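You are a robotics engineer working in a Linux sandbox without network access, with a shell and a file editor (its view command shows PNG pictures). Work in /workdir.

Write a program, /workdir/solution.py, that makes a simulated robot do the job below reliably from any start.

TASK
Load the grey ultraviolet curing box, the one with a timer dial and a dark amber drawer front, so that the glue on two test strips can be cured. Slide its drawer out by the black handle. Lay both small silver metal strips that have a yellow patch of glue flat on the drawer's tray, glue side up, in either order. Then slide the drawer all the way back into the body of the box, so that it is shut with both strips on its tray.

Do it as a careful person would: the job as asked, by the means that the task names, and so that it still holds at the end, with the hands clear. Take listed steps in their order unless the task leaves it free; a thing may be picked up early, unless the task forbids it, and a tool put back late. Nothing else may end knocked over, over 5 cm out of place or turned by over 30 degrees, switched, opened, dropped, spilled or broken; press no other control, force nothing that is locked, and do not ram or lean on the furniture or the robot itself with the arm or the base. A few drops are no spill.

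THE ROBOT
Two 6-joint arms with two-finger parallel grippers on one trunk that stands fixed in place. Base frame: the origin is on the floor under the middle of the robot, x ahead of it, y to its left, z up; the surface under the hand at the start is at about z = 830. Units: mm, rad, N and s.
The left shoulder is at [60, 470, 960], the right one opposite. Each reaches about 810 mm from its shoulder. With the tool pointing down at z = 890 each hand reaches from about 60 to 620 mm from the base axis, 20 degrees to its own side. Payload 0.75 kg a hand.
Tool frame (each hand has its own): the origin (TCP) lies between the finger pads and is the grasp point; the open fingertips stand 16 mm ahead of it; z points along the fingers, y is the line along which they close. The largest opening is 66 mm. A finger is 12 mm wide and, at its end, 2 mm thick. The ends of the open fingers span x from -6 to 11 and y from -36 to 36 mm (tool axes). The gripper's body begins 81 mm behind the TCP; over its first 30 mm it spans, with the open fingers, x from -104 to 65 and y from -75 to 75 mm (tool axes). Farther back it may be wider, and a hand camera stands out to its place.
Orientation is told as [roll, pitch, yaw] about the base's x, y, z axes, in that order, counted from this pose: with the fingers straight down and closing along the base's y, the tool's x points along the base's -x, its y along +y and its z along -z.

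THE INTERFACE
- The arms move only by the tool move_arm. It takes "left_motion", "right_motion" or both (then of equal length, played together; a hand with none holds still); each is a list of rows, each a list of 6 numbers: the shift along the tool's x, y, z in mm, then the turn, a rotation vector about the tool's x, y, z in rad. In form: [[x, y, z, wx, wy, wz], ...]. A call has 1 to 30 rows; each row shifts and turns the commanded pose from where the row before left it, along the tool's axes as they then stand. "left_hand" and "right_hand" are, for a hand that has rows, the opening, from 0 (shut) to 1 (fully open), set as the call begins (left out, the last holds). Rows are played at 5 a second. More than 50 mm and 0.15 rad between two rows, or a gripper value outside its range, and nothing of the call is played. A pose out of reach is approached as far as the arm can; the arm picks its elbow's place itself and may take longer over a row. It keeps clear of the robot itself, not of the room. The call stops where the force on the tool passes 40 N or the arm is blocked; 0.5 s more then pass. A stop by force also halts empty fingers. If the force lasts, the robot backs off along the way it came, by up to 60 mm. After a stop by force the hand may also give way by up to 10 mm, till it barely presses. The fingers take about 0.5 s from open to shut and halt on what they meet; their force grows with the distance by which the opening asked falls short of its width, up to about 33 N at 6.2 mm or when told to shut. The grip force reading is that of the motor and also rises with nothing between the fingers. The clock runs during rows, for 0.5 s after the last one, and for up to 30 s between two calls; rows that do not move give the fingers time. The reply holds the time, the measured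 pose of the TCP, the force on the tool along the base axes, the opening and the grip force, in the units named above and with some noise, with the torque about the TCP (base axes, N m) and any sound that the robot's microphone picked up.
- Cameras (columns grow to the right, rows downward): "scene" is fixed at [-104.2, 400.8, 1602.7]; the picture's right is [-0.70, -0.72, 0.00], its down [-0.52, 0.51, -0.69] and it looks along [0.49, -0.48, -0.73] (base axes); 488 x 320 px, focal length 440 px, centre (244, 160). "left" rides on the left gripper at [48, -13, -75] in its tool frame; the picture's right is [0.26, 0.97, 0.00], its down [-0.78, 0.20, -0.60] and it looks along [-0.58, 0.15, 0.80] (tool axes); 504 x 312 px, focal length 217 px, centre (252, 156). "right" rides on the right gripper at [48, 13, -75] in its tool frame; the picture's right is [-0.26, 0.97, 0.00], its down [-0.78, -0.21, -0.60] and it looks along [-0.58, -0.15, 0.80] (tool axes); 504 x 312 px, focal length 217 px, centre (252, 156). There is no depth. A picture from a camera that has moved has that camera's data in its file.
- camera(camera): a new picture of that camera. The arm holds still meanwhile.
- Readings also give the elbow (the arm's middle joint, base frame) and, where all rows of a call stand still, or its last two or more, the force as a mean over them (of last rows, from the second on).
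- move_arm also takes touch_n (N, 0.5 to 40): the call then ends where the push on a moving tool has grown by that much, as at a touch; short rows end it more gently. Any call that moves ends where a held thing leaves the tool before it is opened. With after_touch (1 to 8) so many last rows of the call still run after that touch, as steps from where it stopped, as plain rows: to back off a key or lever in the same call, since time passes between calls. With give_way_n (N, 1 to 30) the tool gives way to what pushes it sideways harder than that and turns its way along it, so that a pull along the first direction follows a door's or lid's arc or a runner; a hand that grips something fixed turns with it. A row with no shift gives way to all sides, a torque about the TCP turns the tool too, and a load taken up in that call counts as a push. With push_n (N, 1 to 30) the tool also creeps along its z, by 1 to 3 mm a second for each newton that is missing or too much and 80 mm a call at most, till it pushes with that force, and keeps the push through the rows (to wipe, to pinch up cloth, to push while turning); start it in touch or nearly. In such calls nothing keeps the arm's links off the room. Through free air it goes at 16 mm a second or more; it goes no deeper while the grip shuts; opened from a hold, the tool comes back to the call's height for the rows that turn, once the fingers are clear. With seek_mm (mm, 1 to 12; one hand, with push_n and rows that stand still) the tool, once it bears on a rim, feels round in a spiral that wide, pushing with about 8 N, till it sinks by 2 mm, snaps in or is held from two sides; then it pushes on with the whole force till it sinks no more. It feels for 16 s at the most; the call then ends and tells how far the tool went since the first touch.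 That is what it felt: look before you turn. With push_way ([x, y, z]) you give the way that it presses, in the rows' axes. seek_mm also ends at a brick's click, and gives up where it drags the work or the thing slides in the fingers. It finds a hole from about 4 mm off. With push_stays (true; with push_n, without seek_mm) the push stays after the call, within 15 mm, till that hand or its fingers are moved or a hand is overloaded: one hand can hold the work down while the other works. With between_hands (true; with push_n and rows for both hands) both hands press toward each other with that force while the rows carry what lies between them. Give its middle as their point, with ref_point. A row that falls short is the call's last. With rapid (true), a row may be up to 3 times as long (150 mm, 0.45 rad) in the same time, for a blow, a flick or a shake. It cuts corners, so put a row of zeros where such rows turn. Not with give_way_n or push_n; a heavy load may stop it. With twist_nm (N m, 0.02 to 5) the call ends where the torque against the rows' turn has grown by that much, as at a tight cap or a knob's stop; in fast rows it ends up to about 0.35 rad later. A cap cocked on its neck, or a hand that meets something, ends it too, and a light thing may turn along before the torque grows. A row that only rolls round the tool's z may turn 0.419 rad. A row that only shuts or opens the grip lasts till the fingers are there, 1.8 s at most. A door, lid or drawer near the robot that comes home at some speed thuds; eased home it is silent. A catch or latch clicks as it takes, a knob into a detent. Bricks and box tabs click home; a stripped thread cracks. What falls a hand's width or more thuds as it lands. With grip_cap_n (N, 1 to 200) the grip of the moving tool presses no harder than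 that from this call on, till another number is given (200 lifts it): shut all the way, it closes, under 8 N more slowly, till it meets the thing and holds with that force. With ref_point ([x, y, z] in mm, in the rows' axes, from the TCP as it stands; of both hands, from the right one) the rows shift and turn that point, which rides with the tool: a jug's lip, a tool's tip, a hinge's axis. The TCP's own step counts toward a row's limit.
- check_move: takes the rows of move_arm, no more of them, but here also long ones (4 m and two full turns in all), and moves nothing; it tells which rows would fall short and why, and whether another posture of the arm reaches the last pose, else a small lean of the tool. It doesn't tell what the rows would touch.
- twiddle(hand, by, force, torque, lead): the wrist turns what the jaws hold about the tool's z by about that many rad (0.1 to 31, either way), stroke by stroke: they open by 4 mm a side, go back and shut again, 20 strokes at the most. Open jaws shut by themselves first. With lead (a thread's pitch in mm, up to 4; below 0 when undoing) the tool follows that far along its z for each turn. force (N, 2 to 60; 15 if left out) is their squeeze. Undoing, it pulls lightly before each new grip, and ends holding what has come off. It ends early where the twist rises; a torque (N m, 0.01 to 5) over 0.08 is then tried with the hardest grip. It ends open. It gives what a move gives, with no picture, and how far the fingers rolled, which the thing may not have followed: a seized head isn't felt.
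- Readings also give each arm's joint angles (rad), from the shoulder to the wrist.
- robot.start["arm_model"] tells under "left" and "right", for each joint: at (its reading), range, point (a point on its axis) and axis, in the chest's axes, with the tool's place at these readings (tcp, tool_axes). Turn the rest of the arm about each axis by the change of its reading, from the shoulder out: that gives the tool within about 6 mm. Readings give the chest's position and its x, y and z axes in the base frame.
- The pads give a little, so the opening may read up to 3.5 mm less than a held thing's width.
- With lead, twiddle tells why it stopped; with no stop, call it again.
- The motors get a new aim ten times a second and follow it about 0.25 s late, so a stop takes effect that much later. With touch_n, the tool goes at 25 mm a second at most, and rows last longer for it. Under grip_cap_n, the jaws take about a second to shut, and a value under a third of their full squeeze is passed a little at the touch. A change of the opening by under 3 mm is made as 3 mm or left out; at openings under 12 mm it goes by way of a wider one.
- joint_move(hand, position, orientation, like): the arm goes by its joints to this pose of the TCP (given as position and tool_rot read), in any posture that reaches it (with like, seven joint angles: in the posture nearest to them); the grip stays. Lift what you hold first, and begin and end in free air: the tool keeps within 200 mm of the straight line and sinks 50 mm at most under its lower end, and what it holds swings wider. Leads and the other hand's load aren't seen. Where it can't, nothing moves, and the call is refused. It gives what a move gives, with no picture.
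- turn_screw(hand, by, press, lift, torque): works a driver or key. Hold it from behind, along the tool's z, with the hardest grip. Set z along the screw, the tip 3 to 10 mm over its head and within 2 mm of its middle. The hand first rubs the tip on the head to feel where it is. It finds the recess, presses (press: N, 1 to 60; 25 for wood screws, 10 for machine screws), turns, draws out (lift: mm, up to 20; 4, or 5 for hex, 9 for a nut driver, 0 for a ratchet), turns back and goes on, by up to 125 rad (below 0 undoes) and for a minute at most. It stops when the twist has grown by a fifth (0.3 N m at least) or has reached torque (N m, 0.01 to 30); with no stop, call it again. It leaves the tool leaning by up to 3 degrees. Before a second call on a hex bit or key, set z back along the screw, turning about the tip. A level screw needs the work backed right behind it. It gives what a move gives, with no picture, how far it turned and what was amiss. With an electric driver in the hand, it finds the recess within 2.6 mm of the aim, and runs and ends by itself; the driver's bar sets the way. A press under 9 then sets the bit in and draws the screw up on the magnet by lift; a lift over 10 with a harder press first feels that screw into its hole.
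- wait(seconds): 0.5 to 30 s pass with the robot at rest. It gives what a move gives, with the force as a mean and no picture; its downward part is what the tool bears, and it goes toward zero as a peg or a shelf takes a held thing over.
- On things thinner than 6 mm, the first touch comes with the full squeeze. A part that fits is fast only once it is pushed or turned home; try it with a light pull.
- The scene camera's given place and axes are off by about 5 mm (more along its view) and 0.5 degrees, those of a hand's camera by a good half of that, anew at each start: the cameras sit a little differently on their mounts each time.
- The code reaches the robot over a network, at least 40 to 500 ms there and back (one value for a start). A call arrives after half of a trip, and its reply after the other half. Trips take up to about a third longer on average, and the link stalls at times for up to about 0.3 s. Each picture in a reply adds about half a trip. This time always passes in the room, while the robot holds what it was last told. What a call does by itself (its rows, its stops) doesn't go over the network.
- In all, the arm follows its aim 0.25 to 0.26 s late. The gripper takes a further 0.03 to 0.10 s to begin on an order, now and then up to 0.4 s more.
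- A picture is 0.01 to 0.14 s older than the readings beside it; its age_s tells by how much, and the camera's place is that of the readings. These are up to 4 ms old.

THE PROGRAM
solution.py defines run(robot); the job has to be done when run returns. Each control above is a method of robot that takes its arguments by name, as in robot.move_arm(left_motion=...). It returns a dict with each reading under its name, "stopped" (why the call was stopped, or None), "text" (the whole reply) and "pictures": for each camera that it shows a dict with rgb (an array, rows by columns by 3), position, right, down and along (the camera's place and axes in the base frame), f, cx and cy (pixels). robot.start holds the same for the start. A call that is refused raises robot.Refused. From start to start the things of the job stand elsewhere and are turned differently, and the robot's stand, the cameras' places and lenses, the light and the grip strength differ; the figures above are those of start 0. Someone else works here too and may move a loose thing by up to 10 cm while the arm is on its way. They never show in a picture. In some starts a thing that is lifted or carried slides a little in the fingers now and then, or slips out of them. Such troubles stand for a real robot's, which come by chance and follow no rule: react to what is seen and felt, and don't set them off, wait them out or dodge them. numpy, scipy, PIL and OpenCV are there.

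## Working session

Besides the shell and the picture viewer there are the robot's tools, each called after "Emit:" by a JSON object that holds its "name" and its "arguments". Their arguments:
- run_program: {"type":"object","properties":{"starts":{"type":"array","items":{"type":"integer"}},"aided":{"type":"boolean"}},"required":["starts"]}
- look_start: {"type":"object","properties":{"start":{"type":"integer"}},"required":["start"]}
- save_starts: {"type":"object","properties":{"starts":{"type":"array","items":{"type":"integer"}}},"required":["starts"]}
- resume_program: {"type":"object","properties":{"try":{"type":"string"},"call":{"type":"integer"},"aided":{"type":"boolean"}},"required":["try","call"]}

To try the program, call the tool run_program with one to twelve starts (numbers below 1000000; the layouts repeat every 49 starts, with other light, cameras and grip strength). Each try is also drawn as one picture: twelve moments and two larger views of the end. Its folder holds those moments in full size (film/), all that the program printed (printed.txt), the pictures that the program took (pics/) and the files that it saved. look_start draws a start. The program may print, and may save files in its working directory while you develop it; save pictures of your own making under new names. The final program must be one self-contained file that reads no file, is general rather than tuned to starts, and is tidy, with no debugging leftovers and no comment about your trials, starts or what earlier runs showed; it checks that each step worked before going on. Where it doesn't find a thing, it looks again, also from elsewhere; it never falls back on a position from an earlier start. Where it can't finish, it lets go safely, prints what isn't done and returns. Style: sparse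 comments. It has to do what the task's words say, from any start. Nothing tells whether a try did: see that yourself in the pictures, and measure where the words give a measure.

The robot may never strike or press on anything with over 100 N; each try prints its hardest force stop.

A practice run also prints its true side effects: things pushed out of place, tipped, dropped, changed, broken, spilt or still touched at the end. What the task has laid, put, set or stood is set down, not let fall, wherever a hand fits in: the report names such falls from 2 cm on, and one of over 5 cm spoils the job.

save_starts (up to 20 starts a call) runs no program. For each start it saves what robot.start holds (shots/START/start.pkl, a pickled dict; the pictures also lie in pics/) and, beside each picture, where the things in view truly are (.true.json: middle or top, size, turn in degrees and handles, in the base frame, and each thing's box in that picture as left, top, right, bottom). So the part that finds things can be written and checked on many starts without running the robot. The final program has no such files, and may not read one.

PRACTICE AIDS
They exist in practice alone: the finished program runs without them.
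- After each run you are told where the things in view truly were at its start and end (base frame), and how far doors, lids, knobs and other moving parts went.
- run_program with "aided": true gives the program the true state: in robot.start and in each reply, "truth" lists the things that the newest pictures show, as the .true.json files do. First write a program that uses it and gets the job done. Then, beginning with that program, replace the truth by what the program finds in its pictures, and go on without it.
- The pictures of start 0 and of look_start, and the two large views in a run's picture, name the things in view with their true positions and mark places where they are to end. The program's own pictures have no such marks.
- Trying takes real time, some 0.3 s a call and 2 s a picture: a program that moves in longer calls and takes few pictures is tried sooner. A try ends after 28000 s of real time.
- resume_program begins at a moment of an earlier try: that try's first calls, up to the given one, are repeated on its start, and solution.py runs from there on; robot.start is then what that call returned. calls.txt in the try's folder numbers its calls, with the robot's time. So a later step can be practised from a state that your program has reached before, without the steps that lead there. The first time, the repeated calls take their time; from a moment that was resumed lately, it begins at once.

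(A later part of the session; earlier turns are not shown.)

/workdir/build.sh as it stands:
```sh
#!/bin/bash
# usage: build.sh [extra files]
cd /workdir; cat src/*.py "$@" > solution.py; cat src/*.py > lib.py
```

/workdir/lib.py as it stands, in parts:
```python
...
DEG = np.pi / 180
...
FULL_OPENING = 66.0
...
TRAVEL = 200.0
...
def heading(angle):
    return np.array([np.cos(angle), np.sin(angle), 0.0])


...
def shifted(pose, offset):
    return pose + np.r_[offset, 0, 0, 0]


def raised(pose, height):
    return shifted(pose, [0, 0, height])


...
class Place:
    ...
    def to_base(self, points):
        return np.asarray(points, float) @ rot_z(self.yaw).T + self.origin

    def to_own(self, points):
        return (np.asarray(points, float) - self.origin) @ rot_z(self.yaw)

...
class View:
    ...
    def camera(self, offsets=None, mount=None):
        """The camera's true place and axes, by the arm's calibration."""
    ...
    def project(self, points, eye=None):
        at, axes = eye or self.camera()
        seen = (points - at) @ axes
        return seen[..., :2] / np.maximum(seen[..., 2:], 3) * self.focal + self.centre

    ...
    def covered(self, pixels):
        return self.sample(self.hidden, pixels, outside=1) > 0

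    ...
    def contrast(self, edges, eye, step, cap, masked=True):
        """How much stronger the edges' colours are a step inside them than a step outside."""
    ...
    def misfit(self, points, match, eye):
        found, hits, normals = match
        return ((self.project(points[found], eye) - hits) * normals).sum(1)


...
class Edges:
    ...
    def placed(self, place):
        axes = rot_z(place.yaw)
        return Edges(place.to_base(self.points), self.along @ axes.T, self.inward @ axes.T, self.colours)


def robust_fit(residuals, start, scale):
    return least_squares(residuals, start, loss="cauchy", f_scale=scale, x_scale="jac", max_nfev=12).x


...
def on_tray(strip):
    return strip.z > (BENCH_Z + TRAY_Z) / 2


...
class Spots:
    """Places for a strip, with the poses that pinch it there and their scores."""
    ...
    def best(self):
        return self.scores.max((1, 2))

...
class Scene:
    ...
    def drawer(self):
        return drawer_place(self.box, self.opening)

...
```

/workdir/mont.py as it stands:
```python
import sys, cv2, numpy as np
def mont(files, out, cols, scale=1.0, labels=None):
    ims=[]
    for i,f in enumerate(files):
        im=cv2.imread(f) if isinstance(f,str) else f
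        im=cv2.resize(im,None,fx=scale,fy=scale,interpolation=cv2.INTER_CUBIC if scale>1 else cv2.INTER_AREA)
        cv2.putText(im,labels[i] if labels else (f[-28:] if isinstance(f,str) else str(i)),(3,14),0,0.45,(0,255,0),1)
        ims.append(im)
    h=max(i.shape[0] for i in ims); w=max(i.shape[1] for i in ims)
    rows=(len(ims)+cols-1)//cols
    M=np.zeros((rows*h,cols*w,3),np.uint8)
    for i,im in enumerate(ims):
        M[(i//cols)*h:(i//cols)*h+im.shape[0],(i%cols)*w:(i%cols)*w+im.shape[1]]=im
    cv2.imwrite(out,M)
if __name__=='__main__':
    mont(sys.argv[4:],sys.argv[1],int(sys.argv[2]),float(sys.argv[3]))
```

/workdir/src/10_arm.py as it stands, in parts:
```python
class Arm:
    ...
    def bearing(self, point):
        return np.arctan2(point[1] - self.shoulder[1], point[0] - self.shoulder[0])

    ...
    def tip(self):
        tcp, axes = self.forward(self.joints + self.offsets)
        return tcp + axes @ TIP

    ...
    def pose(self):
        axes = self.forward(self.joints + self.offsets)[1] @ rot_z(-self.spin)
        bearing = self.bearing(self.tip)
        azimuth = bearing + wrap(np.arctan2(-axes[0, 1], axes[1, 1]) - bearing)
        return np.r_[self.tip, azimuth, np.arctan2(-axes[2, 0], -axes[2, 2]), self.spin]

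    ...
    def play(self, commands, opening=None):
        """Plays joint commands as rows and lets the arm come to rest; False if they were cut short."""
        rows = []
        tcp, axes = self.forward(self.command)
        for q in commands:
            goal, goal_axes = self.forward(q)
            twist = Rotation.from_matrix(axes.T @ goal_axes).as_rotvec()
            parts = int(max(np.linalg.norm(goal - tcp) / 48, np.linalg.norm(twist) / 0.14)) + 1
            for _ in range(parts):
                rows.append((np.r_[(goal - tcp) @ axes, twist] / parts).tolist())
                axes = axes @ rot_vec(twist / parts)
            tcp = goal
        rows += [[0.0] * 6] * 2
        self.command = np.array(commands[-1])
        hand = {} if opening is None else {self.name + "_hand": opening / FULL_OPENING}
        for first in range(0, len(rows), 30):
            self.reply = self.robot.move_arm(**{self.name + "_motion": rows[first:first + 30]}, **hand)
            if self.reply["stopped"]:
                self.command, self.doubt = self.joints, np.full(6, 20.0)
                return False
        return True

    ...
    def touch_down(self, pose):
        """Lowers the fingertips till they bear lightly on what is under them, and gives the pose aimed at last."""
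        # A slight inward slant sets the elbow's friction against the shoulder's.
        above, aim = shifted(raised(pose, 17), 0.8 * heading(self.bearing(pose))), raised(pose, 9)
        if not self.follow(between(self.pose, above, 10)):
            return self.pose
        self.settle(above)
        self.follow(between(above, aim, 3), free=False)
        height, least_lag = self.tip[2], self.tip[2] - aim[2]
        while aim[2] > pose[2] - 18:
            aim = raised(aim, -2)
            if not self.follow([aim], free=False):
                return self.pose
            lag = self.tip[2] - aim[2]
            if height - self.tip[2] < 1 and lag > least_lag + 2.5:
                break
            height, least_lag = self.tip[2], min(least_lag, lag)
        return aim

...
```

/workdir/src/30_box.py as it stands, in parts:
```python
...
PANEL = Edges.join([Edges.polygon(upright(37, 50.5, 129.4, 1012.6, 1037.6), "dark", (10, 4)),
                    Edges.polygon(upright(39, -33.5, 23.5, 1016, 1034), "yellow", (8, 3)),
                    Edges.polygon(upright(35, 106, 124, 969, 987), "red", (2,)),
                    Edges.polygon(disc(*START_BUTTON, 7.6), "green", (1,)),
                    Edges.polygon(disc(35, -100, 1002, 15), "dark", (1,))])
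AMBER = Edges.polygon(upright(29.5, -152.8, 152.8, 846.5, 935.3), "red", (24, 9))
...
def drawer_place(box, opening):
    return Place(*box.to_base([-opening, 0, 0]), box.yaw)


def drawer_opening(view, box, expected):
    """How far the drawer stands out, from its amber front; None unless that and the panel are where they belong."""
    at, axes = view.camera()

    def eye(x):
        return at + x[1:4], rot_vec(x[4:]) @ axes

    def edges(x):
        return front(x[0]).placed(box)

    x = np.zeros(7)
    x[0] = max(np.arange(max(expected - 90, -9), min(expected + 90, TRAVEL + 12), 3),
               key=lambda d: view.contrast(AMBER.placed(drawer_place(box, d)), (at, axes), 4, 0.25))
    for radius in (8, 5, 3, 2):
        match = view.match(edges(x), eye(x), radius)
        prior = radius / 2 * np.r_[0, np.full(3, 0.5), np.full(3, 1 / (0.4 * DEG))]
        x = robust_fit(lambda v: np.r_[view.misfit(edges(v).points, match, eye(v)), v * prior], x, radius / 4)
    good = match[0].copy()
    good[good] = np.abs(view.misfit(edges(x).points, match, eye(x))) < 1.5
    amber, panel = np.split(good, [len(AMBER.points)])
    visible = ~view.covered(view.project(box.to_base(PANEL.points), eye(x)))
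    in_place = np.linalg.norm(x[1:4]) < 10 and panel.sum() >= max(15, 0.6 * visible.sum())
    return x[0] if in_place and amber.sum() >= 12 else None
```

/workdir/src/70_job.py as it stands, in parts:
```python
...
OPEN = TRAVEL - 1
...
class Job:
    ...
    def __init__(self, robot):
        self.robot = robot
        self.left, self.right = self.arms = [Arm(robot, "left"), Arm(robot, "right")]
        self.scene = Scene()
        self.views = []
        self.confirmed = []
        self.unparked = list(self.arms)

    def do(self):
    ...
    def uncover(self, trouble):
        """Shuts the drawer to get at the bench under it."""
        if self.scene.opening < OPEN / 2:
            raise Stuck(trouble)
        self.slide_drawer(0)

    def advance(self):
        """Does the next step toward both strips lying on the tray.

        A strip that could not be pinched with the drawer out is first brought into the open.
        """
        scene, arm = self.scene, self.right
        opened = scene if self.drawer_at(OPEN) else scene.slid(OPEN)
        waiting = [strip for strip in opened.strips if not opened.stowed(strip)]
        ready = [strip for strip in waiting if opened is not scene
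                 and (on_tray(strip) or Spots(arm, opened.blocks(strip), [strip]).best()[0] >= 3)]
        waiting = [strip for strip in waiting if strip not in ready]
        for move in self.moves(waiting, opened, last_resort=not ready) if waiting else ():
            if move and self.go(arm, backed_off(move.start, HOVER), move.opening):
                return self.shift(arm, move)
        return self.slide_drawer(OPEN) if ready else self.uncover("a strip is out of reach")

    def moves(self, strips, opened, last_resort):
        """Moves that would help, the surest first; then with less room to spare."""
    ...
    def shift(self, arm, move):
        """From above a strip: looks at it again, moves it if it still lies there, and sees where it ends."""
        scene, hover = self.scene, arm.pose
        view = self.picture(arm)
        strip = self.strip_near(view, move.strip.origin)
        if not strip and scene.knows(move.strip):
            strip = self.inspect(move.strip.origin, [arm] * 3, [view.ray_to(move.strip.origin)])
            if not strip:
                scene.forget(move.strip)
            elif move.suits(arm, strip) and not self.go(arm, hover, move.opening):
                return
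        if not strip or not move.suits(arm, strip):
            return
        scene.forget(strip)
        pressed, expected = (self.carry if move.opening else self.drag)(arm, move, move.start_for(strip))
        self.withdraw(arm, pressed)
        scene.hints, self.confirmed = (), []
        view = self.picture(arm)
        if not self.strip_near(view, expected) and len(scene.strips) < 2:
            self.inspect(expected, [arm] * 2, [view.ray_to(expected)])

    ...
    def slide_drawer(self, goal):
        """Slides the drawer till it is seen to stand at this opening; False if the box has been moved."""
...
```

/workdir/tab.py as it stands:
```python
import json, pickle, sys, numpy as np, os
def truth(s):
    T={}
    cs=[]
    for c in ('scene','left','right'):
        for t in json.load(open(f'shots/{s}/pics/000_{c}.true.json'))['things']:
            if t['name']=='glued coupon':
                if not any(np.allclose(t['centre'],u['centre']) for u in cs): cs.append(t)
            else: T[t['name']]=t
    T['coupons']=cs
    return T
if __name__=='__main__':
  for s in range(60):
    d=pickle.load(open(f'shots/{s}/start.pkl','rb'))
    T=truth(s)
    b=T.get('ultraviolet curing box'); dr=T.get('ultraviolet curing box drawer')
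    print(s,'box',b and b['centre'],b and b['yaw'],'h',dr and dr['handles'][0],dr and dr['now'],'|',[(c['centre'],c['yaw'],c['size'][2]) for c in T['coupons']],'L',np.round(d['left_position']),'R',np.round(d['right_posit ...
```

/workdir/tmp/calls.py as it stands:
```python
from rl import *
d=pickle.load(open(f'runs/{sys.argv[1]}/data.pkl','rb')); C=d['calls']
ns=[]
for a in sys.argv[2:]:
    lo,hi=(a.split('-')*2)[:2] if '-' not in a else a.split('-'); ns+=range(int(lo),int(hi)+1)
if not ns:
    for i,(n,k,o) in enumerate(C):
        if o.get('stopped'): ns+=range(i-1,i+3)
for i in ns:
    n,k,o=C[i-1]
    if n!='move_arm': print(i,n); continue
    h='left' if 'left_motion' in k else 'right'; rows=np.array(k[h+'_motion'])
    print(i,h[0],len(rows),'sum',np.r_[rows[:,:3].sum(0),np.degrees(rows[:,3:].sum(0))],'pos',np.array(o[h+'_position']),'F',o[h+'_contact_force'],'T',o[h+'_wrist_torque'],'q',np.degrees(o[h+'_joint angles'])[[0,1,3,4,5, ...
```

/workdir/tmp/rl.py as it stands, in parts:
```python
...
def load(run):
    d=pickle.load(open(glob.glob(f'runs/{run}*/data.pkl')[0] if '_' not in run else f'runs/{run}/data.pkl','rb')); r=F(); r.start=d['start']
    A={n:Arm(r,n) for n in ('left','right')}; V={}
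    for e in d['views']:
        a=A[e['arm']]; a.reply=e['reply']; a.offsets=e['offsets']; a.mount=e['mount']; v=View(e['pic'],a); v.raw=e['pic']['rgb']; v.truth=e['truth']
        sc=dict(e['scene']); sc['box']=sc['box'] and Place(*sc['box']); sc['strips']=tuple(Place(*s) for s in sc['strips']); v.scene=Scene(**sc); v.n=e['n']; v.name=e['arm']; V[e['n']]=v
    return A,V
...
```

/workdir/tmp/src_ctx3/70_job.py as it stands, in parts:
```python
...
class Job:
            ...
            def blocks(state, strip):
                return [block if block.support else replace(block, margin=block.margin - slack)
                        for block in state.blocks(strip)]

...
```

```bash
cd /workdir && python - <<'EOF'
p='src/30_box.py'; s=open(p).read()
a=s.index('    x = np.zeros(7)\n')
s=s[:a]+'''    def fitted(opening):
        x = np.r_[opening, np.zeros(6)]
        for radius in (8, 5, 3, 2):
            match = view.match(edges(x), eye(x), radius)
            prior = radius / 2 * np.r_[0, np.full(3, 0.5), np.full(3, 1 / (0.4 * DEG))]
            x = robust_fit(lambda v: np.r_[view.misfit(edges(v).points, match, eye(v)), v * prior], x, radius / 4)
        good = match[0].copy()
        good[good] = np.abs(view.misfit(edges(x).points, match, eye(x))) < 1.5
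        amber, panel = np.split(good, [len(AMBER.points)])
        visible = ~view.covered(view.project(box.to_base(PANEL.points), eye(x)))
        in_place = np.linalg.norm(x[1:4]) < 10 and panel.sum() >= max(15, 0.6 * visible.sum())
        return amber.sum() * in_place, x[0]

    sharpest = max(np.arange(max(expected - 90, -9), min(expected + 90, TRAVEL + 12), 3),
                   key=lambda d: view.contrast(AMBER.placed(drawer_place(box, d)), (at, axes), 4, 0.25))
    count, opening = max(fitted(sharpest), fitted(expected))
    return opening if count >= 24 else None
'''
open(p,'w').write(s)
p='src/10_arm.py'; s=open(p).read()
s=s.replace('{self.name + "_hand": opening / FULL_OPENING}','{self.name + "_hand": float(np.clip(opening / FULL_OPENING, 0, 1))}')
open(p,'w').write(s)
p='src/70_job.py'; s=open(p).read()
s=s.replace('''        ready = [strip for strip in waiting if opened is not scene
                 and (on_tray(strip) or Spots(arm, opened.blocks(strip), [strip]).best()[0] >= 3)]
        waiting = [strip for strip in waiting if strip not in ready]
        for move in self.moves(waiting, opened, last_resort=not ready) if waiting else ():
''','''        ready = [strip for strip in waiting if opened is not scene and (on_tray(strip) or not self.hemmed_in
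                 and Spots(arm, opened.blocks(strip), [strip]).best()[0] >= 3)]
        waiting = [strip for strip in waiting if strip not in ready]
        for move in self.moves(waiting, opened, last_resort=opened is not scene and not ready) if waiting else ():
''')
s=s.replace('''        return self.slide_drawer(OPEN) if ready else self.uncover("a strip is out of reach")
''','''        if ready:
            return self.slide_drawer(OPEN)
        self.hemmed_in = True
        return self.uncover("a strip is out of reach")
''')
s=s.replace('''        scene.hints, self.confirmed = (), []
''','''        scene.hints, self.confirmed, self.hemmed_in = (), [], False
''')
s=s.replace('''        self.confirmed = []
        self.unparked''','''        self.confirmed = []
        self.hemmed_in = False
        self.unparked''')
open(p,'w').write(s)
EOF
./build.sh exp/dev.py
cat > tmp/d5.py <<'EOF'
from rl import *
for run in sys.argv[1:]:
    A,V=load(run); o=[]
    for n,v in V.items():
        if v.name=='left' and v.scene.surveyed and abs(v.scene.drawer.to_own(v.camera()[0])[0]+120)<60:
            o.append((n,[(lambda r:r and round(float(r),1))(drawer_opening(v,v.scene.box,np.clip(v.scene.opening+e,0,200))) for e in (0,-8,-20,8,20,50)]))
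    print(run,*o,sep='\n  ')
EOF
OMP_NUM_THREADS=1 python tmp/d5.py 021_start39 021_start6 016_start48; grep -h "SHIFT\|STOP\|touch\|grip.* 0 " runs/021_start4/log.txt runs/021_start6/log.txt runs/021_start43/log.txt | cut -c1-140
```

```text
021_start39
  (57, [0.5, 0.5, 0.5, 0.5, 0.5, 0.5])
  (68, [199.0, 199.0, 199.0, 199.0, 199.0, 199.0])
  (230, [198.8, 198.8, 198.8, 198.8, 198.8, 198.8])
  (239, [0.9, 0.9, 0.9, 0.9, 0.9, 0.9])
  (264, [0.9, 0.9, 0.9, 0.9, 0.9, 0.9])
  (273, [199.2, 199.1, 199.1, 199.2, 199.2, 199.2])
  (275, [198.3, 198.4, None, 198.3, 198.3, 198.3])
  (277, [None, None, None, None, None, None])
  (307, [198.9, 198.9, None, 198.9, 198.9, 198.9])
  (316, [1.1, 1.1, 1.1, 1.1, 1.1, 1.1])
021_start6
  (46, [0.5, 0.5, 0.5, 0.5, 0.5, 0.5])
  (55, [198.7, 198.7, 198.7, 198.7, 198.7, 198.7])
  (150, [198.6, 198.6, 198.6, 198.6, 198.6, 198.6])
  (161, [0.5, 0.5, 0.5, 0.5, 0.5, 0.5])
016_start48
  (42, [198.4, 198.4, 198.4, 198.4, 198.4, 198.4])
  (98, [2.1, 2.1, 2.1, 1.7, 2.1, 2.1])
SHIFT 19 open0 (633 -125 830 53) -> (606 -127 830 5) [630 -164 833 -34 46 0] [577 -152 833 -34 46 0] 0
  STOP 23 stopped in row 3 (right hand): the force on the tool passed its limit at 40 N (the reading
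  touch 28 aim 1 [-0.4  0.1  3. ] [3.7, 5.5, 6.2]
SHIFT 18 open56 (668 -121 830 -155) -> (433 -130 830 180) [692 -112 834 1 50 0] [459 -130 834 -0 50 0] 3
  touch 27 aim 1 [0.5 0.7 1.7] [-11.9, -8.3, 7.9]
  grip 28 right 0 23.8
  touch 38 aim -1 [ 0.2 -0.9  1.3] [-1.6, -0.7, 7.7]
  grip 49 left 0 7.6
SHIFT 57 open46 (539 -84 830 12) -> (472 123 862 90) [524 -87 833 12 46 0] [472 108 865 90 46 0] 3
  touch 65 aim -1 [-0.3  0.2  1.6] [-3.0, -2.2, 8.6]
  grip 66 right 0 23.8
  STOP 70 stopped in row 3 (right hand): the force on the tool passed its limit at 40 N (the reading
  STOP 71 stopped in row 3 (right hand): the force on the tool passed its limit at 40 N (the reading
  STOP 74 stopped in row 2 (right hand): the force on the tool passed its limit at 40 N (the reading
  touch 80 aim -1 [ 1.3 -0.1  2.4] [10.1, 9.5, 9.0]
SHIFT 85 open46 (436 -130 830 177) -> (433 -130 830 -30) [457 -131 830 -3 0 0] [415 -120 830 150 0 0] 2
  touch 95 aim -3 [1.1 2.  1.2] [10.1, 7.0, 11.3]
  grip 96 right 0 23.8
  touch 106 aim -1 [ 0.5 -0.4  1.3] [0.3, -0.6, 10.4]
SHIFT 115 open46 (432 -131 830 -30) -> (544 123 862 60) [418 -124 834 -30 50 0] [536 110 866 60 50 0] 4
  touch 129 aim -1 [-0.   1.5  1.8] [0.2, 0.7, 8.7]
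  grip 130 right 0 23.8
  touch 138 aim 5 [-0.7  1.5 10.5] [5.5, 5.7, 2.8]
  grip 155 left 0 9.2
SHIFT 17 open46 (679 -255 830 148) -> (549 -173 830 164) [666 -247 833 -32 36 0] [534 -169 833 -16 36 0] 2
  touch 26 aim 5 [0.2 1.2 2.6] [-4.2, -1.6, 7.0]
  grip 27 right 0 24.2
  touch 35 aim 1 [-0.2  0.5  2.9] [-1.0, 0.0, 7.4]
  grip 49 left 0 9.7
SHIFT 57 open46 (551 -173 830 166) -> (533 27 862 -131) [576 -179 833 -14 46 0] [550 46 865 49 46 0] 4
  touch 63 aim 3 [-0.9  1.3  4.1] [0.1, 3.7, 8.3]
  grip 64 right 0 23.9
  touch 74 aim 3 [ 1.7 -2.3  3.7] [2.6, 3.3, 7.6]
SHIFT 80 open46 (496 -232 830 -33) -> (461 36 862 99) [482 -223 832 -33 30 0] [464 19 864 99 30 0] 3
  touch 88 aim 1 [-1.  -0.1  2.6] [-4.8, -3.6, 8.7]
  grip 89 right 0 23.8
  touch 96 aim 5 [-0.7  1.2  4.8] [-8.2, -7.3, 3.4]
  grip 108 left 0 7.4
```

```bash
cd /workdir && python tmp/calls.py 021_start6 131-141; python tmp/calls.py 021_start6 67-80; sed -n '/SHIFT 115/,$p' runs/021_start6/log.txt | grep -v "^   fit" | cut -c1-170 | head -24; python tmp/rl.py 021_start6 84 142 144 146
```

```text
131 r 6 sum [-33.4   6.  -28.1  -1.2   0.4   2.5] pos [ 412.1 -120.1  867.8] F [-1.5, -3.3, -8.6] T [0.31, -0.04, 0.29] q [ 63.1  38.2  85.4 -54.7  72.4 119.2] w 23.8 
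132 r 23 sum [-63.7 129.   78.3 -49.1   2.3 -43. ] pos [518.1  18.5 886.6] F [-13.4, -15.5, 3.4] T [-0.39, 0.11, -0.17] q [ 50.7  43.4  70.1 -35.2  22.8  43.5] w 23.8 
133 r 10 sum [-26.8  39.3  34.1 -18.4   0.9 -15.4] pos [522.1  79.  884.8] F [-23.1, -21.9, -0.6] T [0.21, -0.34, -0.13] q [ 47.8  54.4  48.8  15.5  29.9 -20.5] w 23.8 
134 r 4 sum [-14.   11.5  15.7  -1.2   0.1  -1.5] pos [525.8 101.9 884.4] F [-24.8, -27.1, -0.6] T [0.28, -0.22, -0.09] q [ 48.7  61.8  34.3  13.4  37.  -18.6] w 23.8 
135 r 3 sum [-32.7  -4.7 -25.3   0.4  -3.   -0. ] pos [527.2 101.6 890.5] F [4.9, 6.3, -7.9] T [0.1, -0.17, -0.07] q [ 48.4  61.6  33.8  14.   37.5 -18.9] w 23.8 
136 r 5 sum [13.   4.9  9.3 -0.2  0.5 -0.1] pos [526.  102.9 885.1] F [25.5, 27.0, -2.8] T [-0.37, 0.26, 0.12] q [ 48.6  61.3  35.5  14.5  35.5 -19.3] w 23.8 
137 r 3 sum [ 8.5  0.2  6.2 -0.1  0.6  0.1] pos [525.2 103.6 884.4] F [-1.4, -0.9, -1.5] T [-0.12, 0.03, 0.02] q [ 48.6  61.3  35.7  15.2  35.4 -20.2] w 23.8 
138 r 3 sum [ 8.8  0.2  6.3 -0.1  0.7  0.1] pos [525.3 103.1 884.1] F [5.5, 5.7, 2.8] T [-0.32, 0.21, 0.1] q [ 48.6  61.3  35.7  14.9  35.4 -20.1] w 23.8 
139 r 4 sum [0. 0. 0. 0. 0. 0.] pos [523.8 102.9 883.4] F [-5.3, -5.2, 0.0] T [-0.08, -0.02, 0.04] q [ 48.6  61.3  35.6  15.2  35.9 -20.2] w 36.8 
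140 r 8 sum [-16.3  -4.8 -64.7   0.4  -1.3  -0. ] pos [507.1  67.9 917. ] F [22.6, 23.4, -1.9] T [-0.36, 0.29, 0.12] q [ 47.6  47.2  56.6  19.2  29.4 -25.2] w 36.8 
141 r 4 sum [0. 0. 0. 0. 0. 0.] pos [506.7  66.7 916. ] F [-14.2, -14.8, -2.3] T [0.3, -0.22, -0.14] q [ 47.6  47.2  56.4  18.5  30.2 -24.9] w 45.8 
67 r 6 sum [-40.3   2.5 -29.4  -0.7  -2.3   1.7] pos [514.4 -90.3 864.1] F [0.1, -0.7, -9.7] T [0.24, -0.03, 0.32] q [ 48.4  35.5  88.3 -59.1  30.7  81.8] w 23.8 
68 r 15 sum [-16.1  86.8  19.1 -27.9   3.5 -27.3] pos [492.3   2.  885.6] F [-15.5, -15.5, 0.6] T [0.3, -0.25, -0.07] q [ 46.6  37.9  78.2   8.4  20.  -11.1] w 23.8 
69 r 15 sum [-55.3  59.8  56.  -28.1   0.6 -28.1] pos [467.4  97.6 883.4] F [-26.0, -25.9, 0.1] T [0.31, -0.19, -0.26] q [ 46.4  62.1  31.8  35.3  56.9 -55.4] w 23.8 
70 r 3 sum [-28.1  -4.8 -27.7   1.3  -2.6  -0.4] pos [468.4  98.2 892.7] F [-18.4, -17.0, -2.8] T [0.14, -0.34, -0.23] q [ 46.2  62.1  30.6  35.9  57.8 -55.1] w 23.8 STOP
71 r 3 sum [-17.    1.  -13.6   1.3  -1.   -1.5] pos [468.1  98.2 893.8] F [-12.5, -11.4, -1.2] T [0.14, -0.3, -0.21] q [ 46.2  61.2  32.1  36.1  56.8 -55.7] w 23.8 STOP
72 r 3 sum [ 5.7  3.5  7.9 -0.6  1.   0.1] pos [467.4  98.5 887.7] F [-0.9, -1.2, 1.8] T [-0.09, 0.04, 0.02] q [ 46.3  62.6  30.2  35.3  58.  -55.1] w 23.8 
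73 r 3 sum [-19.   -1.5 -18.4   1.3  -1.6  -0.8] pos [467.   98.5 886.2] F [22.3, 24.8, -4.3] T [-0.2, -0.01, 0.05] q [ 46.4  62.2  31.1  35.2  57.4 -55. ] w 23.8 
74 r 3 sum [-4.2  1.  -3.1 -0.1 -0.6  0.2] pos [466.   98.3 889.6] F [-21.5, -22.0, -2.4] T [0.25, -0.22, -0.22] q [ 46.4  61.7  31.5  35.4  57.4 -55.1] w 23.8 STOP
75 r 5 sum [ 0.5 -2.4 -0.6  0.5 -1.   0. ] pos [466.8  98.1 885.2] F [16.9, 17.5, 1.4] T [-0.35, 0.19, 0.21] q [ 46.3  61.5  33.   36.4  56.  -56. ] w 23.8 
76 r 3 sum [ 6.   0.4  5.3 -0.2  0.4  0.2] pos [466.8  97.9 881.1] F [4.2, 5.1, 1.6] T [-0.26, 0.11, 0.24] q [ 46.3  61.5  33.9  36.9  55.3 -57. ] w 23.8 
77 r 3 sum [ 6.2  0.5  5.5 -0.3  0.4  0.3] pos [467.3  97.3 878.1] F [-12.4, -12.0, -0.2] T [0.18, -0.1, -0.13] q [ 46.3  61.5  34.4  36.8  54.8 -56.9] w 23.8 
78 r 3 sum [ 6.1  0.4  5.3 -0.2  0.4  0.2] pos [467.   97.5 877. ] F [6.9, 6.7, 6.1] T [-0.36, 0.26, 0.28] q [ 46.3  61.4  34.9  37.1  54.5 -57.4] w 23.8 
79 r 3 sum [ 1.4 -0.   1.4 -0.  -0.  -0. ] pos [467.   97.6 876.9] F [-10.7, -10.8, 6.6] T [-0.31, 0.26, 0.25] q [ 46.2  61.5  34.8  37.3  54.5 -57.4] w 23.8 
80 r 3 sum [ 1.4 -0.   1.4 -0.  -0.  -0. ] pos [467.3  98.  876.8] F [10.1, 9.5, 9.0] T [-0.43, 0.6, 0.43] q [ 46.2  61.4  35.1  37.8  54.1 -57.5] w 23.8 
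SHIFT 115 open46 (432 -131 830 -30) -> (544 123 862 60) [418 -124 834 -30 50 0] [536 110 866 60 50 0] 4
 pic 116 right [385 -105 866 -30 50 0]
  seen 116 [] hints 2 [([468.0, 120.0, 866.0], 88.0), ([431.0, -132.0, 835.0], -31.0)]
 inspect [ 431.6 -131.3  830. ]
  grip 118 right 66.0 66.0
 pic 119 right [399 -88 941 -38 0 0]
  seen 119 ['(436 -134 830 -31)'] hints 2 [([468.0, 120.0, 866.0], 88.0), ([431.0, -132.0, 835.0], -31.0)]
  presettle 121 [ 2.8  1.3 -0.4] bend 73
  touch 129 aim -1 [-0.   1.5  1.8] [0.2, 0.7, 8.7]
  grip 130 right 0 23.8
  presettle 135 [ 0.7 -0.7 -1.1] bend 23
  touch 138 aim 5 [-0.7  1.5 10.5] [5.5, 5.7, 2.8]
  grip 139 right 37.0 36.8
  grip 141 right 46.0 45.8
 pic 142 right [517 75 908 60 49 0]
  seen 142 ['(542 128 862 59)'] hints 1 [([468.0, 120.0, 866.0], 88.0), ([536.0, 124.0, 867.0], 61.0)]
 inspect [472.6 124.5 862. ]
  grip 144 right 66.0 66.0
 pic 145 right [440 16 906 80 45 0]
  seen 145 [] hints 3 [([468.0, 120.0, 866.0], 88.0), ([536.0, 124.0, 867.0], 61.0)]
 pic 148 left [420 121 976 -15 0 0]
  seen 148 ['(474 118 862 87)', '(540 122 862 59)'] hints 3 [([468.0, 120.0, 866.0], 88.0), ([536.0, 124.0, 867.0], 61.0)]
 pic 150 left [308 228 999 -15 33 0]
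 drawer 198.6 [199.9]Traceback (most recent call last):
  File "/workdir/tmp/rl.py", line 22, in <module>
    mont([show(V[n]) for n in ns],'tmp/m.png',2 if len(ns)<5 else 3 if len(ns)<10 else 4,1 if len(ns)<10 else .7,[f'{n} {V[n].name}' for n in ns])
               ~^^^
KeyError: 144
```

View /workdir/runs/021_start6/film.png

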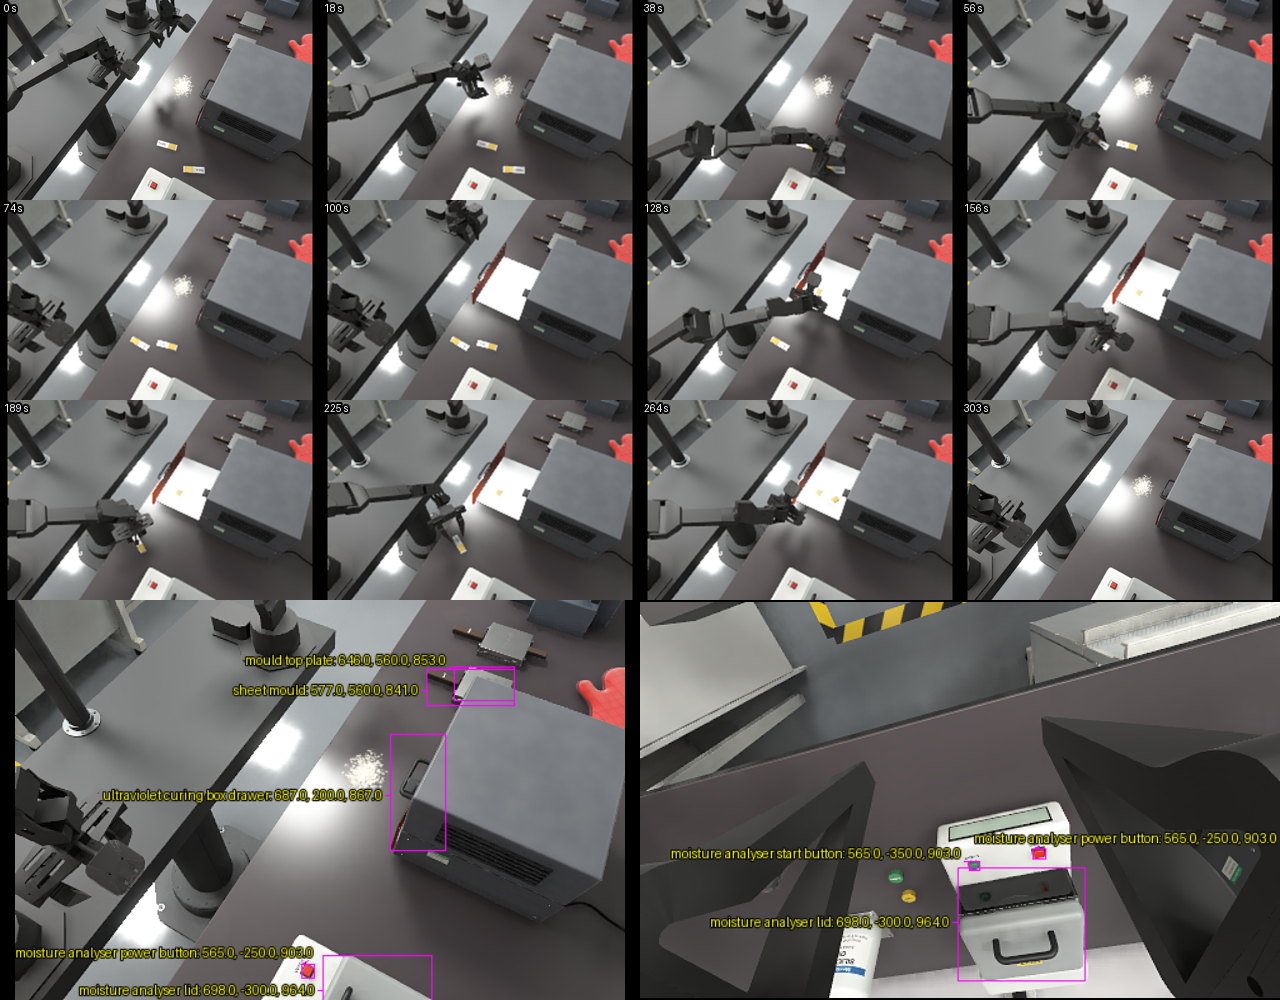

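```bash
cd /workdir && python - <<'EOF'
p='src/10_arm.py'; s=open(p).read()
s=s.replace('''        # A slight inward slant sets the elbow's friction against the shoulder's.
        above, aim = shifted(raised(pose, 17), 0.8 * heading(self.bearing(pose))), raised(pose, 9)
''','''        # A slight inward slant sets the elbow's friction against the shoulder's.
        above = shifted(raised(pose, np.clip(self.tip[2] - pose[2], 12, 17)), 0.8 * heading(self.bearing(pose)))
        aim = raised(pose, 9)
''')
s=s.replace('''            if height - self.tip[2] < 1 and lag > least_lag + 2.5:
''','''            # A stall well above the surface may be friction alone, so it has to last longer.
            if height - self.tip[2] < 1 and lag > least_lag + 2.5 + np.clip(self.tip[2] - pose[2] - 4, 0, 7):
''')
open(p,'w').write(s)
EOF
./build.sh exp/dev.py
```

```text
(no output)
```

Emit:
{"name": "run_program", "arguments": {"starts": [4,27,24,3,9,28], "aided": true}}

```text
start 4: the program ran to its end; ended at 403 s after 241 calls; force stops 6, the hardest at 40 N; side effects: none; picture: runs/023_start4/film.png
truly, at the start (base frame, mm): ultraviolet curing box drawer middle [687.0, 200.0, 867.0], slid to 0.0 (shut 0.0, open 200.0); glued coupon middle [533.0, -91.0, 834.0], turned 54.0 degrees; glued coupon middle [636.0, -124.0, 835.0], turned 53.0 degrees; ultraviolet curing box start button middle [597.0, 250.0, 978.0], slid to -0.0 (shut 0.0, open 3.0); ultraviolet curing box power button middle [597.0, 315.0, 978.0], slid to -0.0 (shut 0.0, open 3.0); ultraviolet curing box timer dial middle [590.0, 100.0, 1002.0], turned to 0.0 degrees (shut 0.0, open 160.0); moisture analyser power button middle [565.0, -250.0, 903.0], slid to -0.0 (shut 0.0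, open 3.0); ultraviolet curing box middle [750.0, 200.0, 945.0], turned -90.0 degrees; moisture analyser start button middle [565.0, -350.0, 903.0], slid to -0.0 (shut 0.0, open 3.0)
truly, at the end (base frame, mm): ultraviolet curing box drawer middle [687.0, 200.0, 867.0], slid to 0.0 (shut 0.0, open 200.0); moisture analyser start button middle [565.0, -350.0, 903.0], slid to -0.0 (shut 0.0, open 3.0); moisture analyser power button middle [565.0, -250.0, 903.0], slid to -0.0 (shut 0.0, open 3.0); sheet mould middle [577.0, 560.0, 841.0], turned -90.0 degrees; mould top plate middle [646.0, 560.0, 853.0], turned -90.0 degrees; ultraviolet curing box start button middle [597.0, 250.0, 978.0], slid to -0.0 (shut 0.0, open 3.0); moisture analyser lid middle [698.0, -300.0, 964.0], turned to -0.0 degrees (shut 0.0, open 85.0)
truly, parts that move: ultraviolet curing box drawer slides from 0 (shut) to 200 (open) mm: 0 at the start, 0 to 200 on the way, 0 at the end; ultraviolet curing box start button slides from 0 (shut) to 3 (open) mm: -0 at the start, -0 to -0 on the way, -0 at the end; ultraviolet curing box power button slides from 0 (shut) to 3 (open) mm: -0 at the start, -0 to -0 on the way, -0 at the end; ultraviolet curing box timer dial turns from 0 (shut) to 160 (open) degrees: 0 at the start, 0 to 0 on the way, 0 at the end; moisture analyser power button slides from 0 (shut) to 3 (open) mm: -0 at the start, -0 to -0 on the way, -0 at the end; moisture analyser start button slides from 0 (shut) to 3 (open) mm: -0 at the start, -0 to -0 on the way, -0 at the end; moisture analyser lid turns from 0 (shut) to 85 (open) degrees: -0 at the start, -0 to -0 on the way, -0 at the end; sixth compounding bench drawer slides from 0 (shut) to 360 (open) mm: 0 at the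 start, 0 to 0 on the way, 0 at the end
Done: the drawer is shut with both strips on its tray.
i h Gk48 Gk48 Gk48 r h i k32 r (1) O (200) T i i T i (199) S (1) | calls 241 pics 37 cpu 19 F F F F F F

start 27: the program ran to its end; ended at 996 s after 547 calls; force stops 1, the hardest at 40 N; side effects: none; picture: runs/023_start27/film.png
truly, at the start (base frame, mm): ultraviolet curing box drawer middle [687.0, 150.0, 867.0], slid to 0.0 (shut 0.0, open 200.0); glued coupon middle [565.0, -47.0, 834.0], turned 166.0 degrees; glued coupon middle [716.0, -103.0, 835.0], turned -38.0 degrees; ultraviolet curing box start button middle [597.0, 200.0, 978.0], slid to -0.0 (shut 0.0, open 3.0); ultraviolet curing box power button middle [597.0, 265.0, 978.0], slid to -0.0 (shut 0.0, open 3.0); ultraviolet curing box timer dial middle [590.0, 50.0, 1002.0], turned to 0.0 degrees (shut 0.0, open 160.0); moisture analyser power button middle [565.0, -300.0, 903.0], slid to -0.0 (shut 0.0, open 3.0); ultraviolet curing box middle [750.0, 150.0, 945.0], turned -90.0 degrees; sheet mould middle [577.0, 510.0, 841.0], turned -90.0 degrees
truly, at the end (base frame, mm): ultraviolet curing box drawer middle [687.0, 150.0, 867.0], slid to 0.0 (shut 0.0, open 200.0); glued coupon middle [719.0, -105.0, 835.0], turned -38.0 degrees; moisture analyser power button middle [565.0, -300.0, 903.0], slid to -0.0 (shut 0.0, open 3.0); moisture analyser start button middle [565.0, -400.0, 903.0], slid to -0.0 (shut 0.0, open 3.0); sheet mould middle [577.0, 510.0, 841.0], turned -90.0 degrees; mould top plate middle [646.0, 510.0, 853.0], turned -90.0 degrees; ultraviolet curing box start button middle [597.0, 200.0, 978.0], slid to -0.0 (shut 0.0, open 3.0); moisture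 analyser lid middle [698.0, -350.0, 964.0], turned to -0.0 degrees (shut 0.0, open 85.0)
truly, parts that move: ultraviolet curing box drawer slides from 0 (shut) to 200 (open) mm: 0 at the start, 0 to 200 on the way, 0 at the end; ultraviolet curing box start button slides from 0 (shut) to 3 (open) mm: -0 at the start, -0 to -0 on the way, -0 at the end; ultraviolet curing box power button slides from 0 (shut) to 3 (open) mm: -0 at the start, -0 to -0 on the way, -0 at the end; ultraviolet curing box timer dial turns from 0 (shut) to 160 (open) degrees: 0 at the start, 0 to 0 on the way, 0 at the end; moisture analyser power button slides from 0 (shut) to 3 (open) mm: -0 at the start, -0 to -0 on the way, -0 at the end; moisture analyser lid turns from 0 (shut) to 85 (open) degrees: -0 at the start, -0 to -0 on the way, -0 at the end; moisture analyser start button slides from 0 (shut) to 3 (open) mm: -0 at the start, -0 to -0 on the way, -0 at the end; sixth compounding bench drawer slides from 0 (shut) to 360 (open) mm: 0 at the start, 0 to 0 on the way, 0 at the end
Trouble: the strips do not get onto the tray
Not done: 1 of the 2 strips not on the tray
i k8 (1) O (197) T (198) S (1) i d i i i d i i d i i d i i i d i i i i d i i d i i i i d i i d i i d i i i i d i i i d i i d i i d i i i d i i d i i d i | calls 547 pics 118 cpu 35 F

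start 24: the program ran to its end; ended at 322 s after 163 calls; force stops 0; side effects: none; picture: runs/023_start24/film.png
truly, at the start (base frame, mm): ultraviolet curing box drawer middle [637.0, 100.0, 867.0], slid to 0.0 (shut 0.0, open 200.0); glued coupon middle [533.0, -199.0, 834.0], turned 16.0 degrees; glued coupon middle [701.0, -110.0, 835.0], turned -40.0 degrees; ultraviolet curing box timer dial middle [540.0, 0.0, 1002.0], turned to 0.0 degrees (shut 0.0, open 160.0); ultraviolet curing box start button middle [547.0, 150.0, 978.0], slid to -0.0 (shut 0.0, open 3.0); ultraviolet curing box power button middle [547.0, 215.0, 978.0], slid to -0.0 (shut 0.0, open 3.0); moisture analyser lid middle [648.0, -400.0, 964.0], turned to -0.0 degrees (shut 0.0, open 85.0); ultraviolet curing box middle [700.0, 100.0, 945.0], turned -90.0 degrees
truly, at the end (base frame, mm): ultraviolet curing box drawer middle [637.0, 100.0, 867.0], slid to 0.0 (shut 0.0, open 200.0); moisture analyser power button middle [515.0, -350.0, 903.0], slid to -0.0 (shut 0.0, open 3.0); moisture analyser start button middle [515.0, -450.0, 903.0], slid to -0.0 (shut 0.0, open 3.0); sheet mould middle [527.0, 460.0, 841.0], turned -90.0 degrees; mould top plate middle [596.0, 460.0, 853.0], turned -90.0 degrees; sheet mould middle [527.0, 660.0, 841.0], turned -90.0 degrees; mould top plate middle [596.0, 660.0, 853.0], turned -90.0 degrees; moisture analyser lid middle [648.0, -400.0, 964.0], turned to -0.0 degrees (shut 0.0, open 85.0); ultraviolet curing box timer dial middle [540.0, 0.0, 1002.0], turned to 0.0 degrees (shut 0.0, open 160.0); ultraviolet curing box start button middle [548.0, 150.0, 978.0], slid to -0.0 (shut 0.0, open 3.0)
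truly, parts that move: ultraviolet curing box drawer slides from 0 (shut) to 200 (open) mm: 0 at the start, 0 to 200 on the way, 0 at the end; ultraviolet curing box timer dial turns from 0 (shut) to 160 (open) degrees: 0 at the start, 0 to 0 on the way, 0 at the end; ultraviolet curing box start button slides from 0 (shut) to 3 (open) mm: -0 at the start, -0 to -0 on the way, -0 at the end; ultraviolet curing box power button slides from 0 (shut) to 3 (open) mm: -0 at the start, -0 to -0 on the way, -0 at the end; moisture analyser lid turns from 0 (shut) to 85 (open) degrees: -0 at the start, -0 to -0 on the way, -0 at the end; sixth compounding bench drawer slides from 0 (shut) to 360 (open) mm: 0 at the start, 0 to 0 on the way, 0 at the end; moisture analyser power button slides from 0 (shut) to 3 (open) mm: -0 at the start, -0 to -0 on the way, -0 at the end; hot press pump lever turns from 0 (shut) to 28 (open) degrees: -0 at the start, -0 to -0 on the way, -0 at the end
Done: the drawer is shut with both strips on its tray.
i i h i h k48 k48 LETGO (0) O (198) T T i (199) S (1) | calls 163 pics 28 cpu 16

start 3: the program ran to its end; ended at 392 s after 190 calls; force stops 2, the hardest at 40 N; side effects: none; picture: runs/023_start3/film.png
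truly, at the start (base frame, mm): ultraviolet curing box drawer middle [587.0, 100.0, 867.0], slid to 0.0 (shut 0.0, open 200.0); glued coupon middle [607.0, -124.0, 834.0], turned 132.0 degrees; glued coupon middle [697.0, -151.0, 835.0], turned 90.0 degrees; ultraviolet curing box start button middle [497.0, 150.0, 978.0], slid to -0.0 (shut 0.0, open 3.0); ultraviolet curing box power button middle [497.0, 215.0, 978.0], slid to -0.0 (shut 0.0, open 3.0); ultraviolet curing box timer dial middle [490.0, 0.0, 1002.0], turned to 0.0 degrees (shut 0.0, open 160.0); moisture analyser power button middle [465.0, -350.0, 903.0], slid to -0.0 (shut 0.0, open 3.0); ultraviolet curing box middle [650.0, 100.0, 945.0], turned -90.0 degrees; moisture analyser lid middle [598.0, -400.0, 964.0], turned to -0.0 degrees (shut 0.0, open 85.0); sheet mould middle [477.0, 460.0, 841.0], turned -90.0 degrees; mould top plate middle [546.0, 460.0, 853.0], turned -90.0 degrees; moisture analyser middle [600.0, -400.0, 905.0], turned -90.0 degrees
truly, at the end (base frame, mm): ultraviolet curing box drawer middle [587.0, 100.0, 867.0], slid to 0.0 (shut 0.0, open 200.0); moisture analyser power button middle [465.0, -350.0, 903.0], slid to -0.0 (shut 0.0, open 3.0); moisture analyser start button middle [465.0, -450.0, 903.0], slid to -0.0 (shut 0.0, open 3.0); sheet mould middle [477.0, 460.0, 841.0], turned -90.0 degrees; mould top plate middle [546.0, 460.0, 853.0], turned -90.0 degrees; moisture analyser lid middle [598.0, -400.0, 964.0], turned to -0.0 degrees (shut 0.0, open 85.0); sheet mould middle [477.0, 660.0, 841.0], turned -90.0 degrees; ultraviolet curing box timer dial middle [490.0, 0.0, 1002.0], turned to 0.0 degrees (shut 0.0, open 160.0); mould top plate middle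 [546.0, 660.0, 853.0], turned -90.0 degrees; hot press pump lever middle [513.0, 845.0, 1073.0], turned to -0.0 degrees (shut 0.0, open 28.0); moisture analyser middle [600.0, -400.0, 905.0], turned -90.0 degrees; ultraviolet curing box start button middle [497.0, 150.0, 978.0], slid to -0.0 (shut 0.0, open 3.0)
truly, parts that move: ultraviolet curing box drawer slides from 0 (shut) to 200 (open) mm: 0 at the start, 0 to 200 on the way, 0 at the end; ultraviolet curing box start button slides from 0 (shut) to 3 (open) mm: -0 at the start, -0 to -0 on the way, -0 at the end; ultraviolet curing box power button slides from 0 (shut) to 3 (open) mm: -0 at the start, -0 to -0 on the way, -0 at the end; ultraviolet curing box timer dial turns from 0 (shut) to 160 (open) degrees: 0 at the start, 0 to 0 on the way, 0 at the end; moisture analyser power button slides from 0 (shut) to 3 (open) mm: -0 at the start, -0 to -0 on the way, -0 at the end; moisture analyser lid turns from 0 (shut) to 85 (open) degrees: -0 at the start, -0 to -0 on the way, -0 at the end; hot press pump lever turns from 0 (shut) to 28 (open) degrees: -0 at the start, -0 to -0 on the way, -0 at the end; moisture analyser start button slides from 0 (shut) to 3 (open) mm: -0 at the start, -0 to -0 on the way, -0 at the end
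Done: the drawer is shut with both strips on its tray.
i i k48 k48 k24 (1) O (198) T T i i T (198) S (1) | calls 190 pics 29 cpu 20 F F

start 9: the program ran to its end; ended at 248 s after 137 calls; force stops 1, the hardest at 40 N; side effects: none; picture: runs/023_start9/film.png
truly, at the start (base frame, mm): ultraviolet curing box drawer middle [637.0, 150.0, 867.0], slid to 0.0 (shut 0.0, open 200.0); glued coupon middle [537.0, -111.0, 834.0], turned 75.0 degrees; glued coupon middle [565.0, -209.0, 835.0], turned 23.0 degrees; ultraviolet curing box start button middle [547.0, 200.0, 978.0], slid to -0.0 (shut 0.0, open 3.0); ultraviolet curing box timer dial middle [540.0, 50.0, 1002.0], turned to 0.0 degrees (shut 0.0, open 160.0); ultraviolet curing box power button middle [547.0, 265.0, 978.0], slid to -0.0 (shut 0.0, open 3.0); moisture analyser power button middle [515.0, -300.0, 903.0], slid to -0.0 (shut 0.0, open 3.0); moisture analyser start button middle [515.0, -400.0, 903.0], slid to -0.0 (shut 0.0, open 3.0); moisture analyser lid middle [648.0, -350.0, 964.0], turned to -0.0 degrees (shut 0.0, open 85.0); ultraviolet curing box middle [700.0, 150.0, 945.0], turned -90.0 degrees; sixth compounding bench drawer middle [482.0, 95.0, 659.0], slid to 0.0 (shut 0.0, open 360.0); moisture analyser middle [650.0, -350.0, 905.0], turned -90.0 degrees
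truly, at the end (base frame, mm): ultraviolet curing box drawer middle [637.0, 150.0, 867.0], slid to 0.0 (shut 0.0, open 200.0); moisture analyser power button middle [515.0, -300.0, 903.0], slid to -0.0 (shut 0.0, open 3.0); moisture analyser start button middle [515.0, -400.0, 903.0], slid to -0.0 (shut 0.0, open 3.0); sheet mould middle [527.0, 510.0, 841.0], turned -90.0 degrees; mould top plate middle [596.0, 510.0, 853.0], turned -90.0 degrees; moisture analyser lid middle [648.0, -350.0, 964.0], turned to -0.0 degrees (shut 0.0, open 85.0); ultraviolet curing box start button middle [547.0, 200.0, 978.0], slid to -0.0 (shut 0.0, open 3.0); sheet mould middle [527.0, 710.0, 841.0], turned -90.0 degrees; mould top plate middle [596.0, 710.0, 853.0], turned -90.0 degrees; ultraviolet curing box timer dial middle [540.0, 50.0, 1002.0], turned to 0.0 degrees (shut 0.0, open 160.0)
truly, parts that move: ultraviolet curing box drawer slides from 0 (shut) to 200 (open) mm: 0 at the start, 0 to 200 on the way, 0 at the end; ultraviolet curing box start button slides from 0 (shut) to 3 (open) mm: -0 at the start, -0 to -0 on the way, -0 at the end; ultraviolet curing box timer dial turns from 0 (shut) to 160 (open) degrees: 0 at the start, 0 to 0 on the way, 0 at the end; ultraviolet curing box power button slides from 0 (shut) to 3 (open) mm: -0 at the start, -0 to -0 on the way, -0 at the end; moisture analyser power button slides from 0 (shut) to 3 (open) mm: -0 at the start, -0 to -0 on the way, -0 at the end; moisture analyser start button slides from 0 (shut) to 3 (open) mm: -0 at the start, -0 to -0 on the way, -0 at the end; moisture analyser lid turns from 0 (shut) to 85 (open) degrees: -0 at the start, -0 to -0 on the way, -0 at the end; sixth compounding bench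 drawer slides from 0 (shut) to 360 (open) mm: 0 at the start, 0 to 0 on the way, 0 at the end
Done: the drawer is shut with both strips on its tray.
i i h k48 (1) O (199) T T i (199) S (1) | calls 137 pics 21 cpu 8 F

start 28: the program ran to its end; ended at 331 s after 186 calls; force stops 0; side effects: none; picture: runs/023_start28/film.png
truly, at the start (base frame, mm): ultraviolet curing box drawer middle [637.0, 150.0, 867.0], slid to 0.0 (shut 0.0, open 200.0); glued coupon middle [594.0, -205.0, 834.0], turned 20.0 degrees; glued coupon middle [664.0, -82.0, 835.0], turned 17.0 degrees; ultraviolet curing box timer dial middle [540.0, 50.0, 1002.0], turned to 0.0 degrees (shut 0.0, open 160.0); moisture analyser power button middle [515.0, -300.0, 903.0], slid to -0.0 (shut 0.0, open 3.0); hot press pump lever middle [563.0, 895.0, 1073.0], turned to -0.0 degrees (shut 0.0, open 28.0); sheet mould middle [527.0, 710.0, 841.0], turned -90.0 degrees; mould top plate middle [596.0, 710.0, 853.0], turned -90.0 degrees; moisture analyser start button middle [515.0, -400.0, 903.0], slid to -0.0 (shut 0.0, open 3.0); sheet mould middle [527.0, 510.0, 841.0], turned -90.0 degrees; moisture analyser lid middle [648.0, -350.0, 964.0], turned to -0.0 degrees (shut 0.0, open 85.0); mould top plate middle [596.0, 510.0, 853.0], turned -90.0 degrees; moisture analyser middle [650.0, -350.0, 905.0], turned -90.0 degrees
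truly, at the end (base frame, mm): ultraviolet curing box drawer middle [637.0, 150.0, 867.0], slid to 0.0 (shut 0.0, open 200.0); moisture analyser power button middle [515.0, -300.0, 903.0], slid to -0.0 (shut 0.0, open 3.0); moisture analyser start button middle [515.0, -400.0, 903.0], slid to -0.0 (shut 0.0, open 3.0); sheet mould middle [527.0, 510.0, 841.0], turned -90.0 degrees; mould top plate middle [596.0, 510.0, 853.0], turned -90.0 degrees; moisture analyser lid middle [648.0, -350.0, 964.0], turned to -0.0 degrees (shut 0.0, open 85.0); ultraviolet curing box start button middle [547.0, 200.0, 978.0], slid to -0.0 (shut 0.0, open 3.0); sheet mould middle [527.0, 710.0, 841.0], turned -90.0 degrees; mould top plate middle [596.0, 710.0, 853.0], turned -90.0 degrees; ultraviolet curing box timer dial middle [540.0, 50.0, 1002.0], turned to 0.0 degrees (shut 0.0, open 160.0)
truly, parts that move: ultraviolet curing box drawer slides from 0 (shut) to 200 (open) mm: 0 at the start, 0 to 200 on the way, 0 at the end; ultraviolet curing box timer dial turns from 0 (shut) to 160 (open) degrees: 0 at the start, 0 to 0 on the way, 0 at the end; moisture analyser power button slides from 0 (shut) to 3 (open) mm: -0 at the start, -0 to -0 on the way, -0 at the end; hot press pump lever turns from 0 (shut) to 28 (open) degrees: -0 at the start, -0 to -0 on the way, -0 at the end; moisture analyser start button slides from 0 (shut) to 3 (open) mm: -0 at the start, -0 to -0 on the way, -0 at the end; moisture analyser lid turns from 0 (shut) to 85 (open) degrees: -0 at the start, -0 to -0 on the way, -0 at the end; ultraviolet curing box start button slides from 0 (shut) to 3 (open) mm: -0 at the start, -0 to -0 on the way, -0 at the end; ultraviolet curing box power button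 slides from 0 (shut) to 3 (open) mm: -0 at the start, -0 to -0 on the way, -0 at the end
Done: the drawer is shut with both strips on its tray.
i i h k48 (2) O (199) i T i k48 i r T i (197) S (2) | calls 186 pics 32 cpu 19
```

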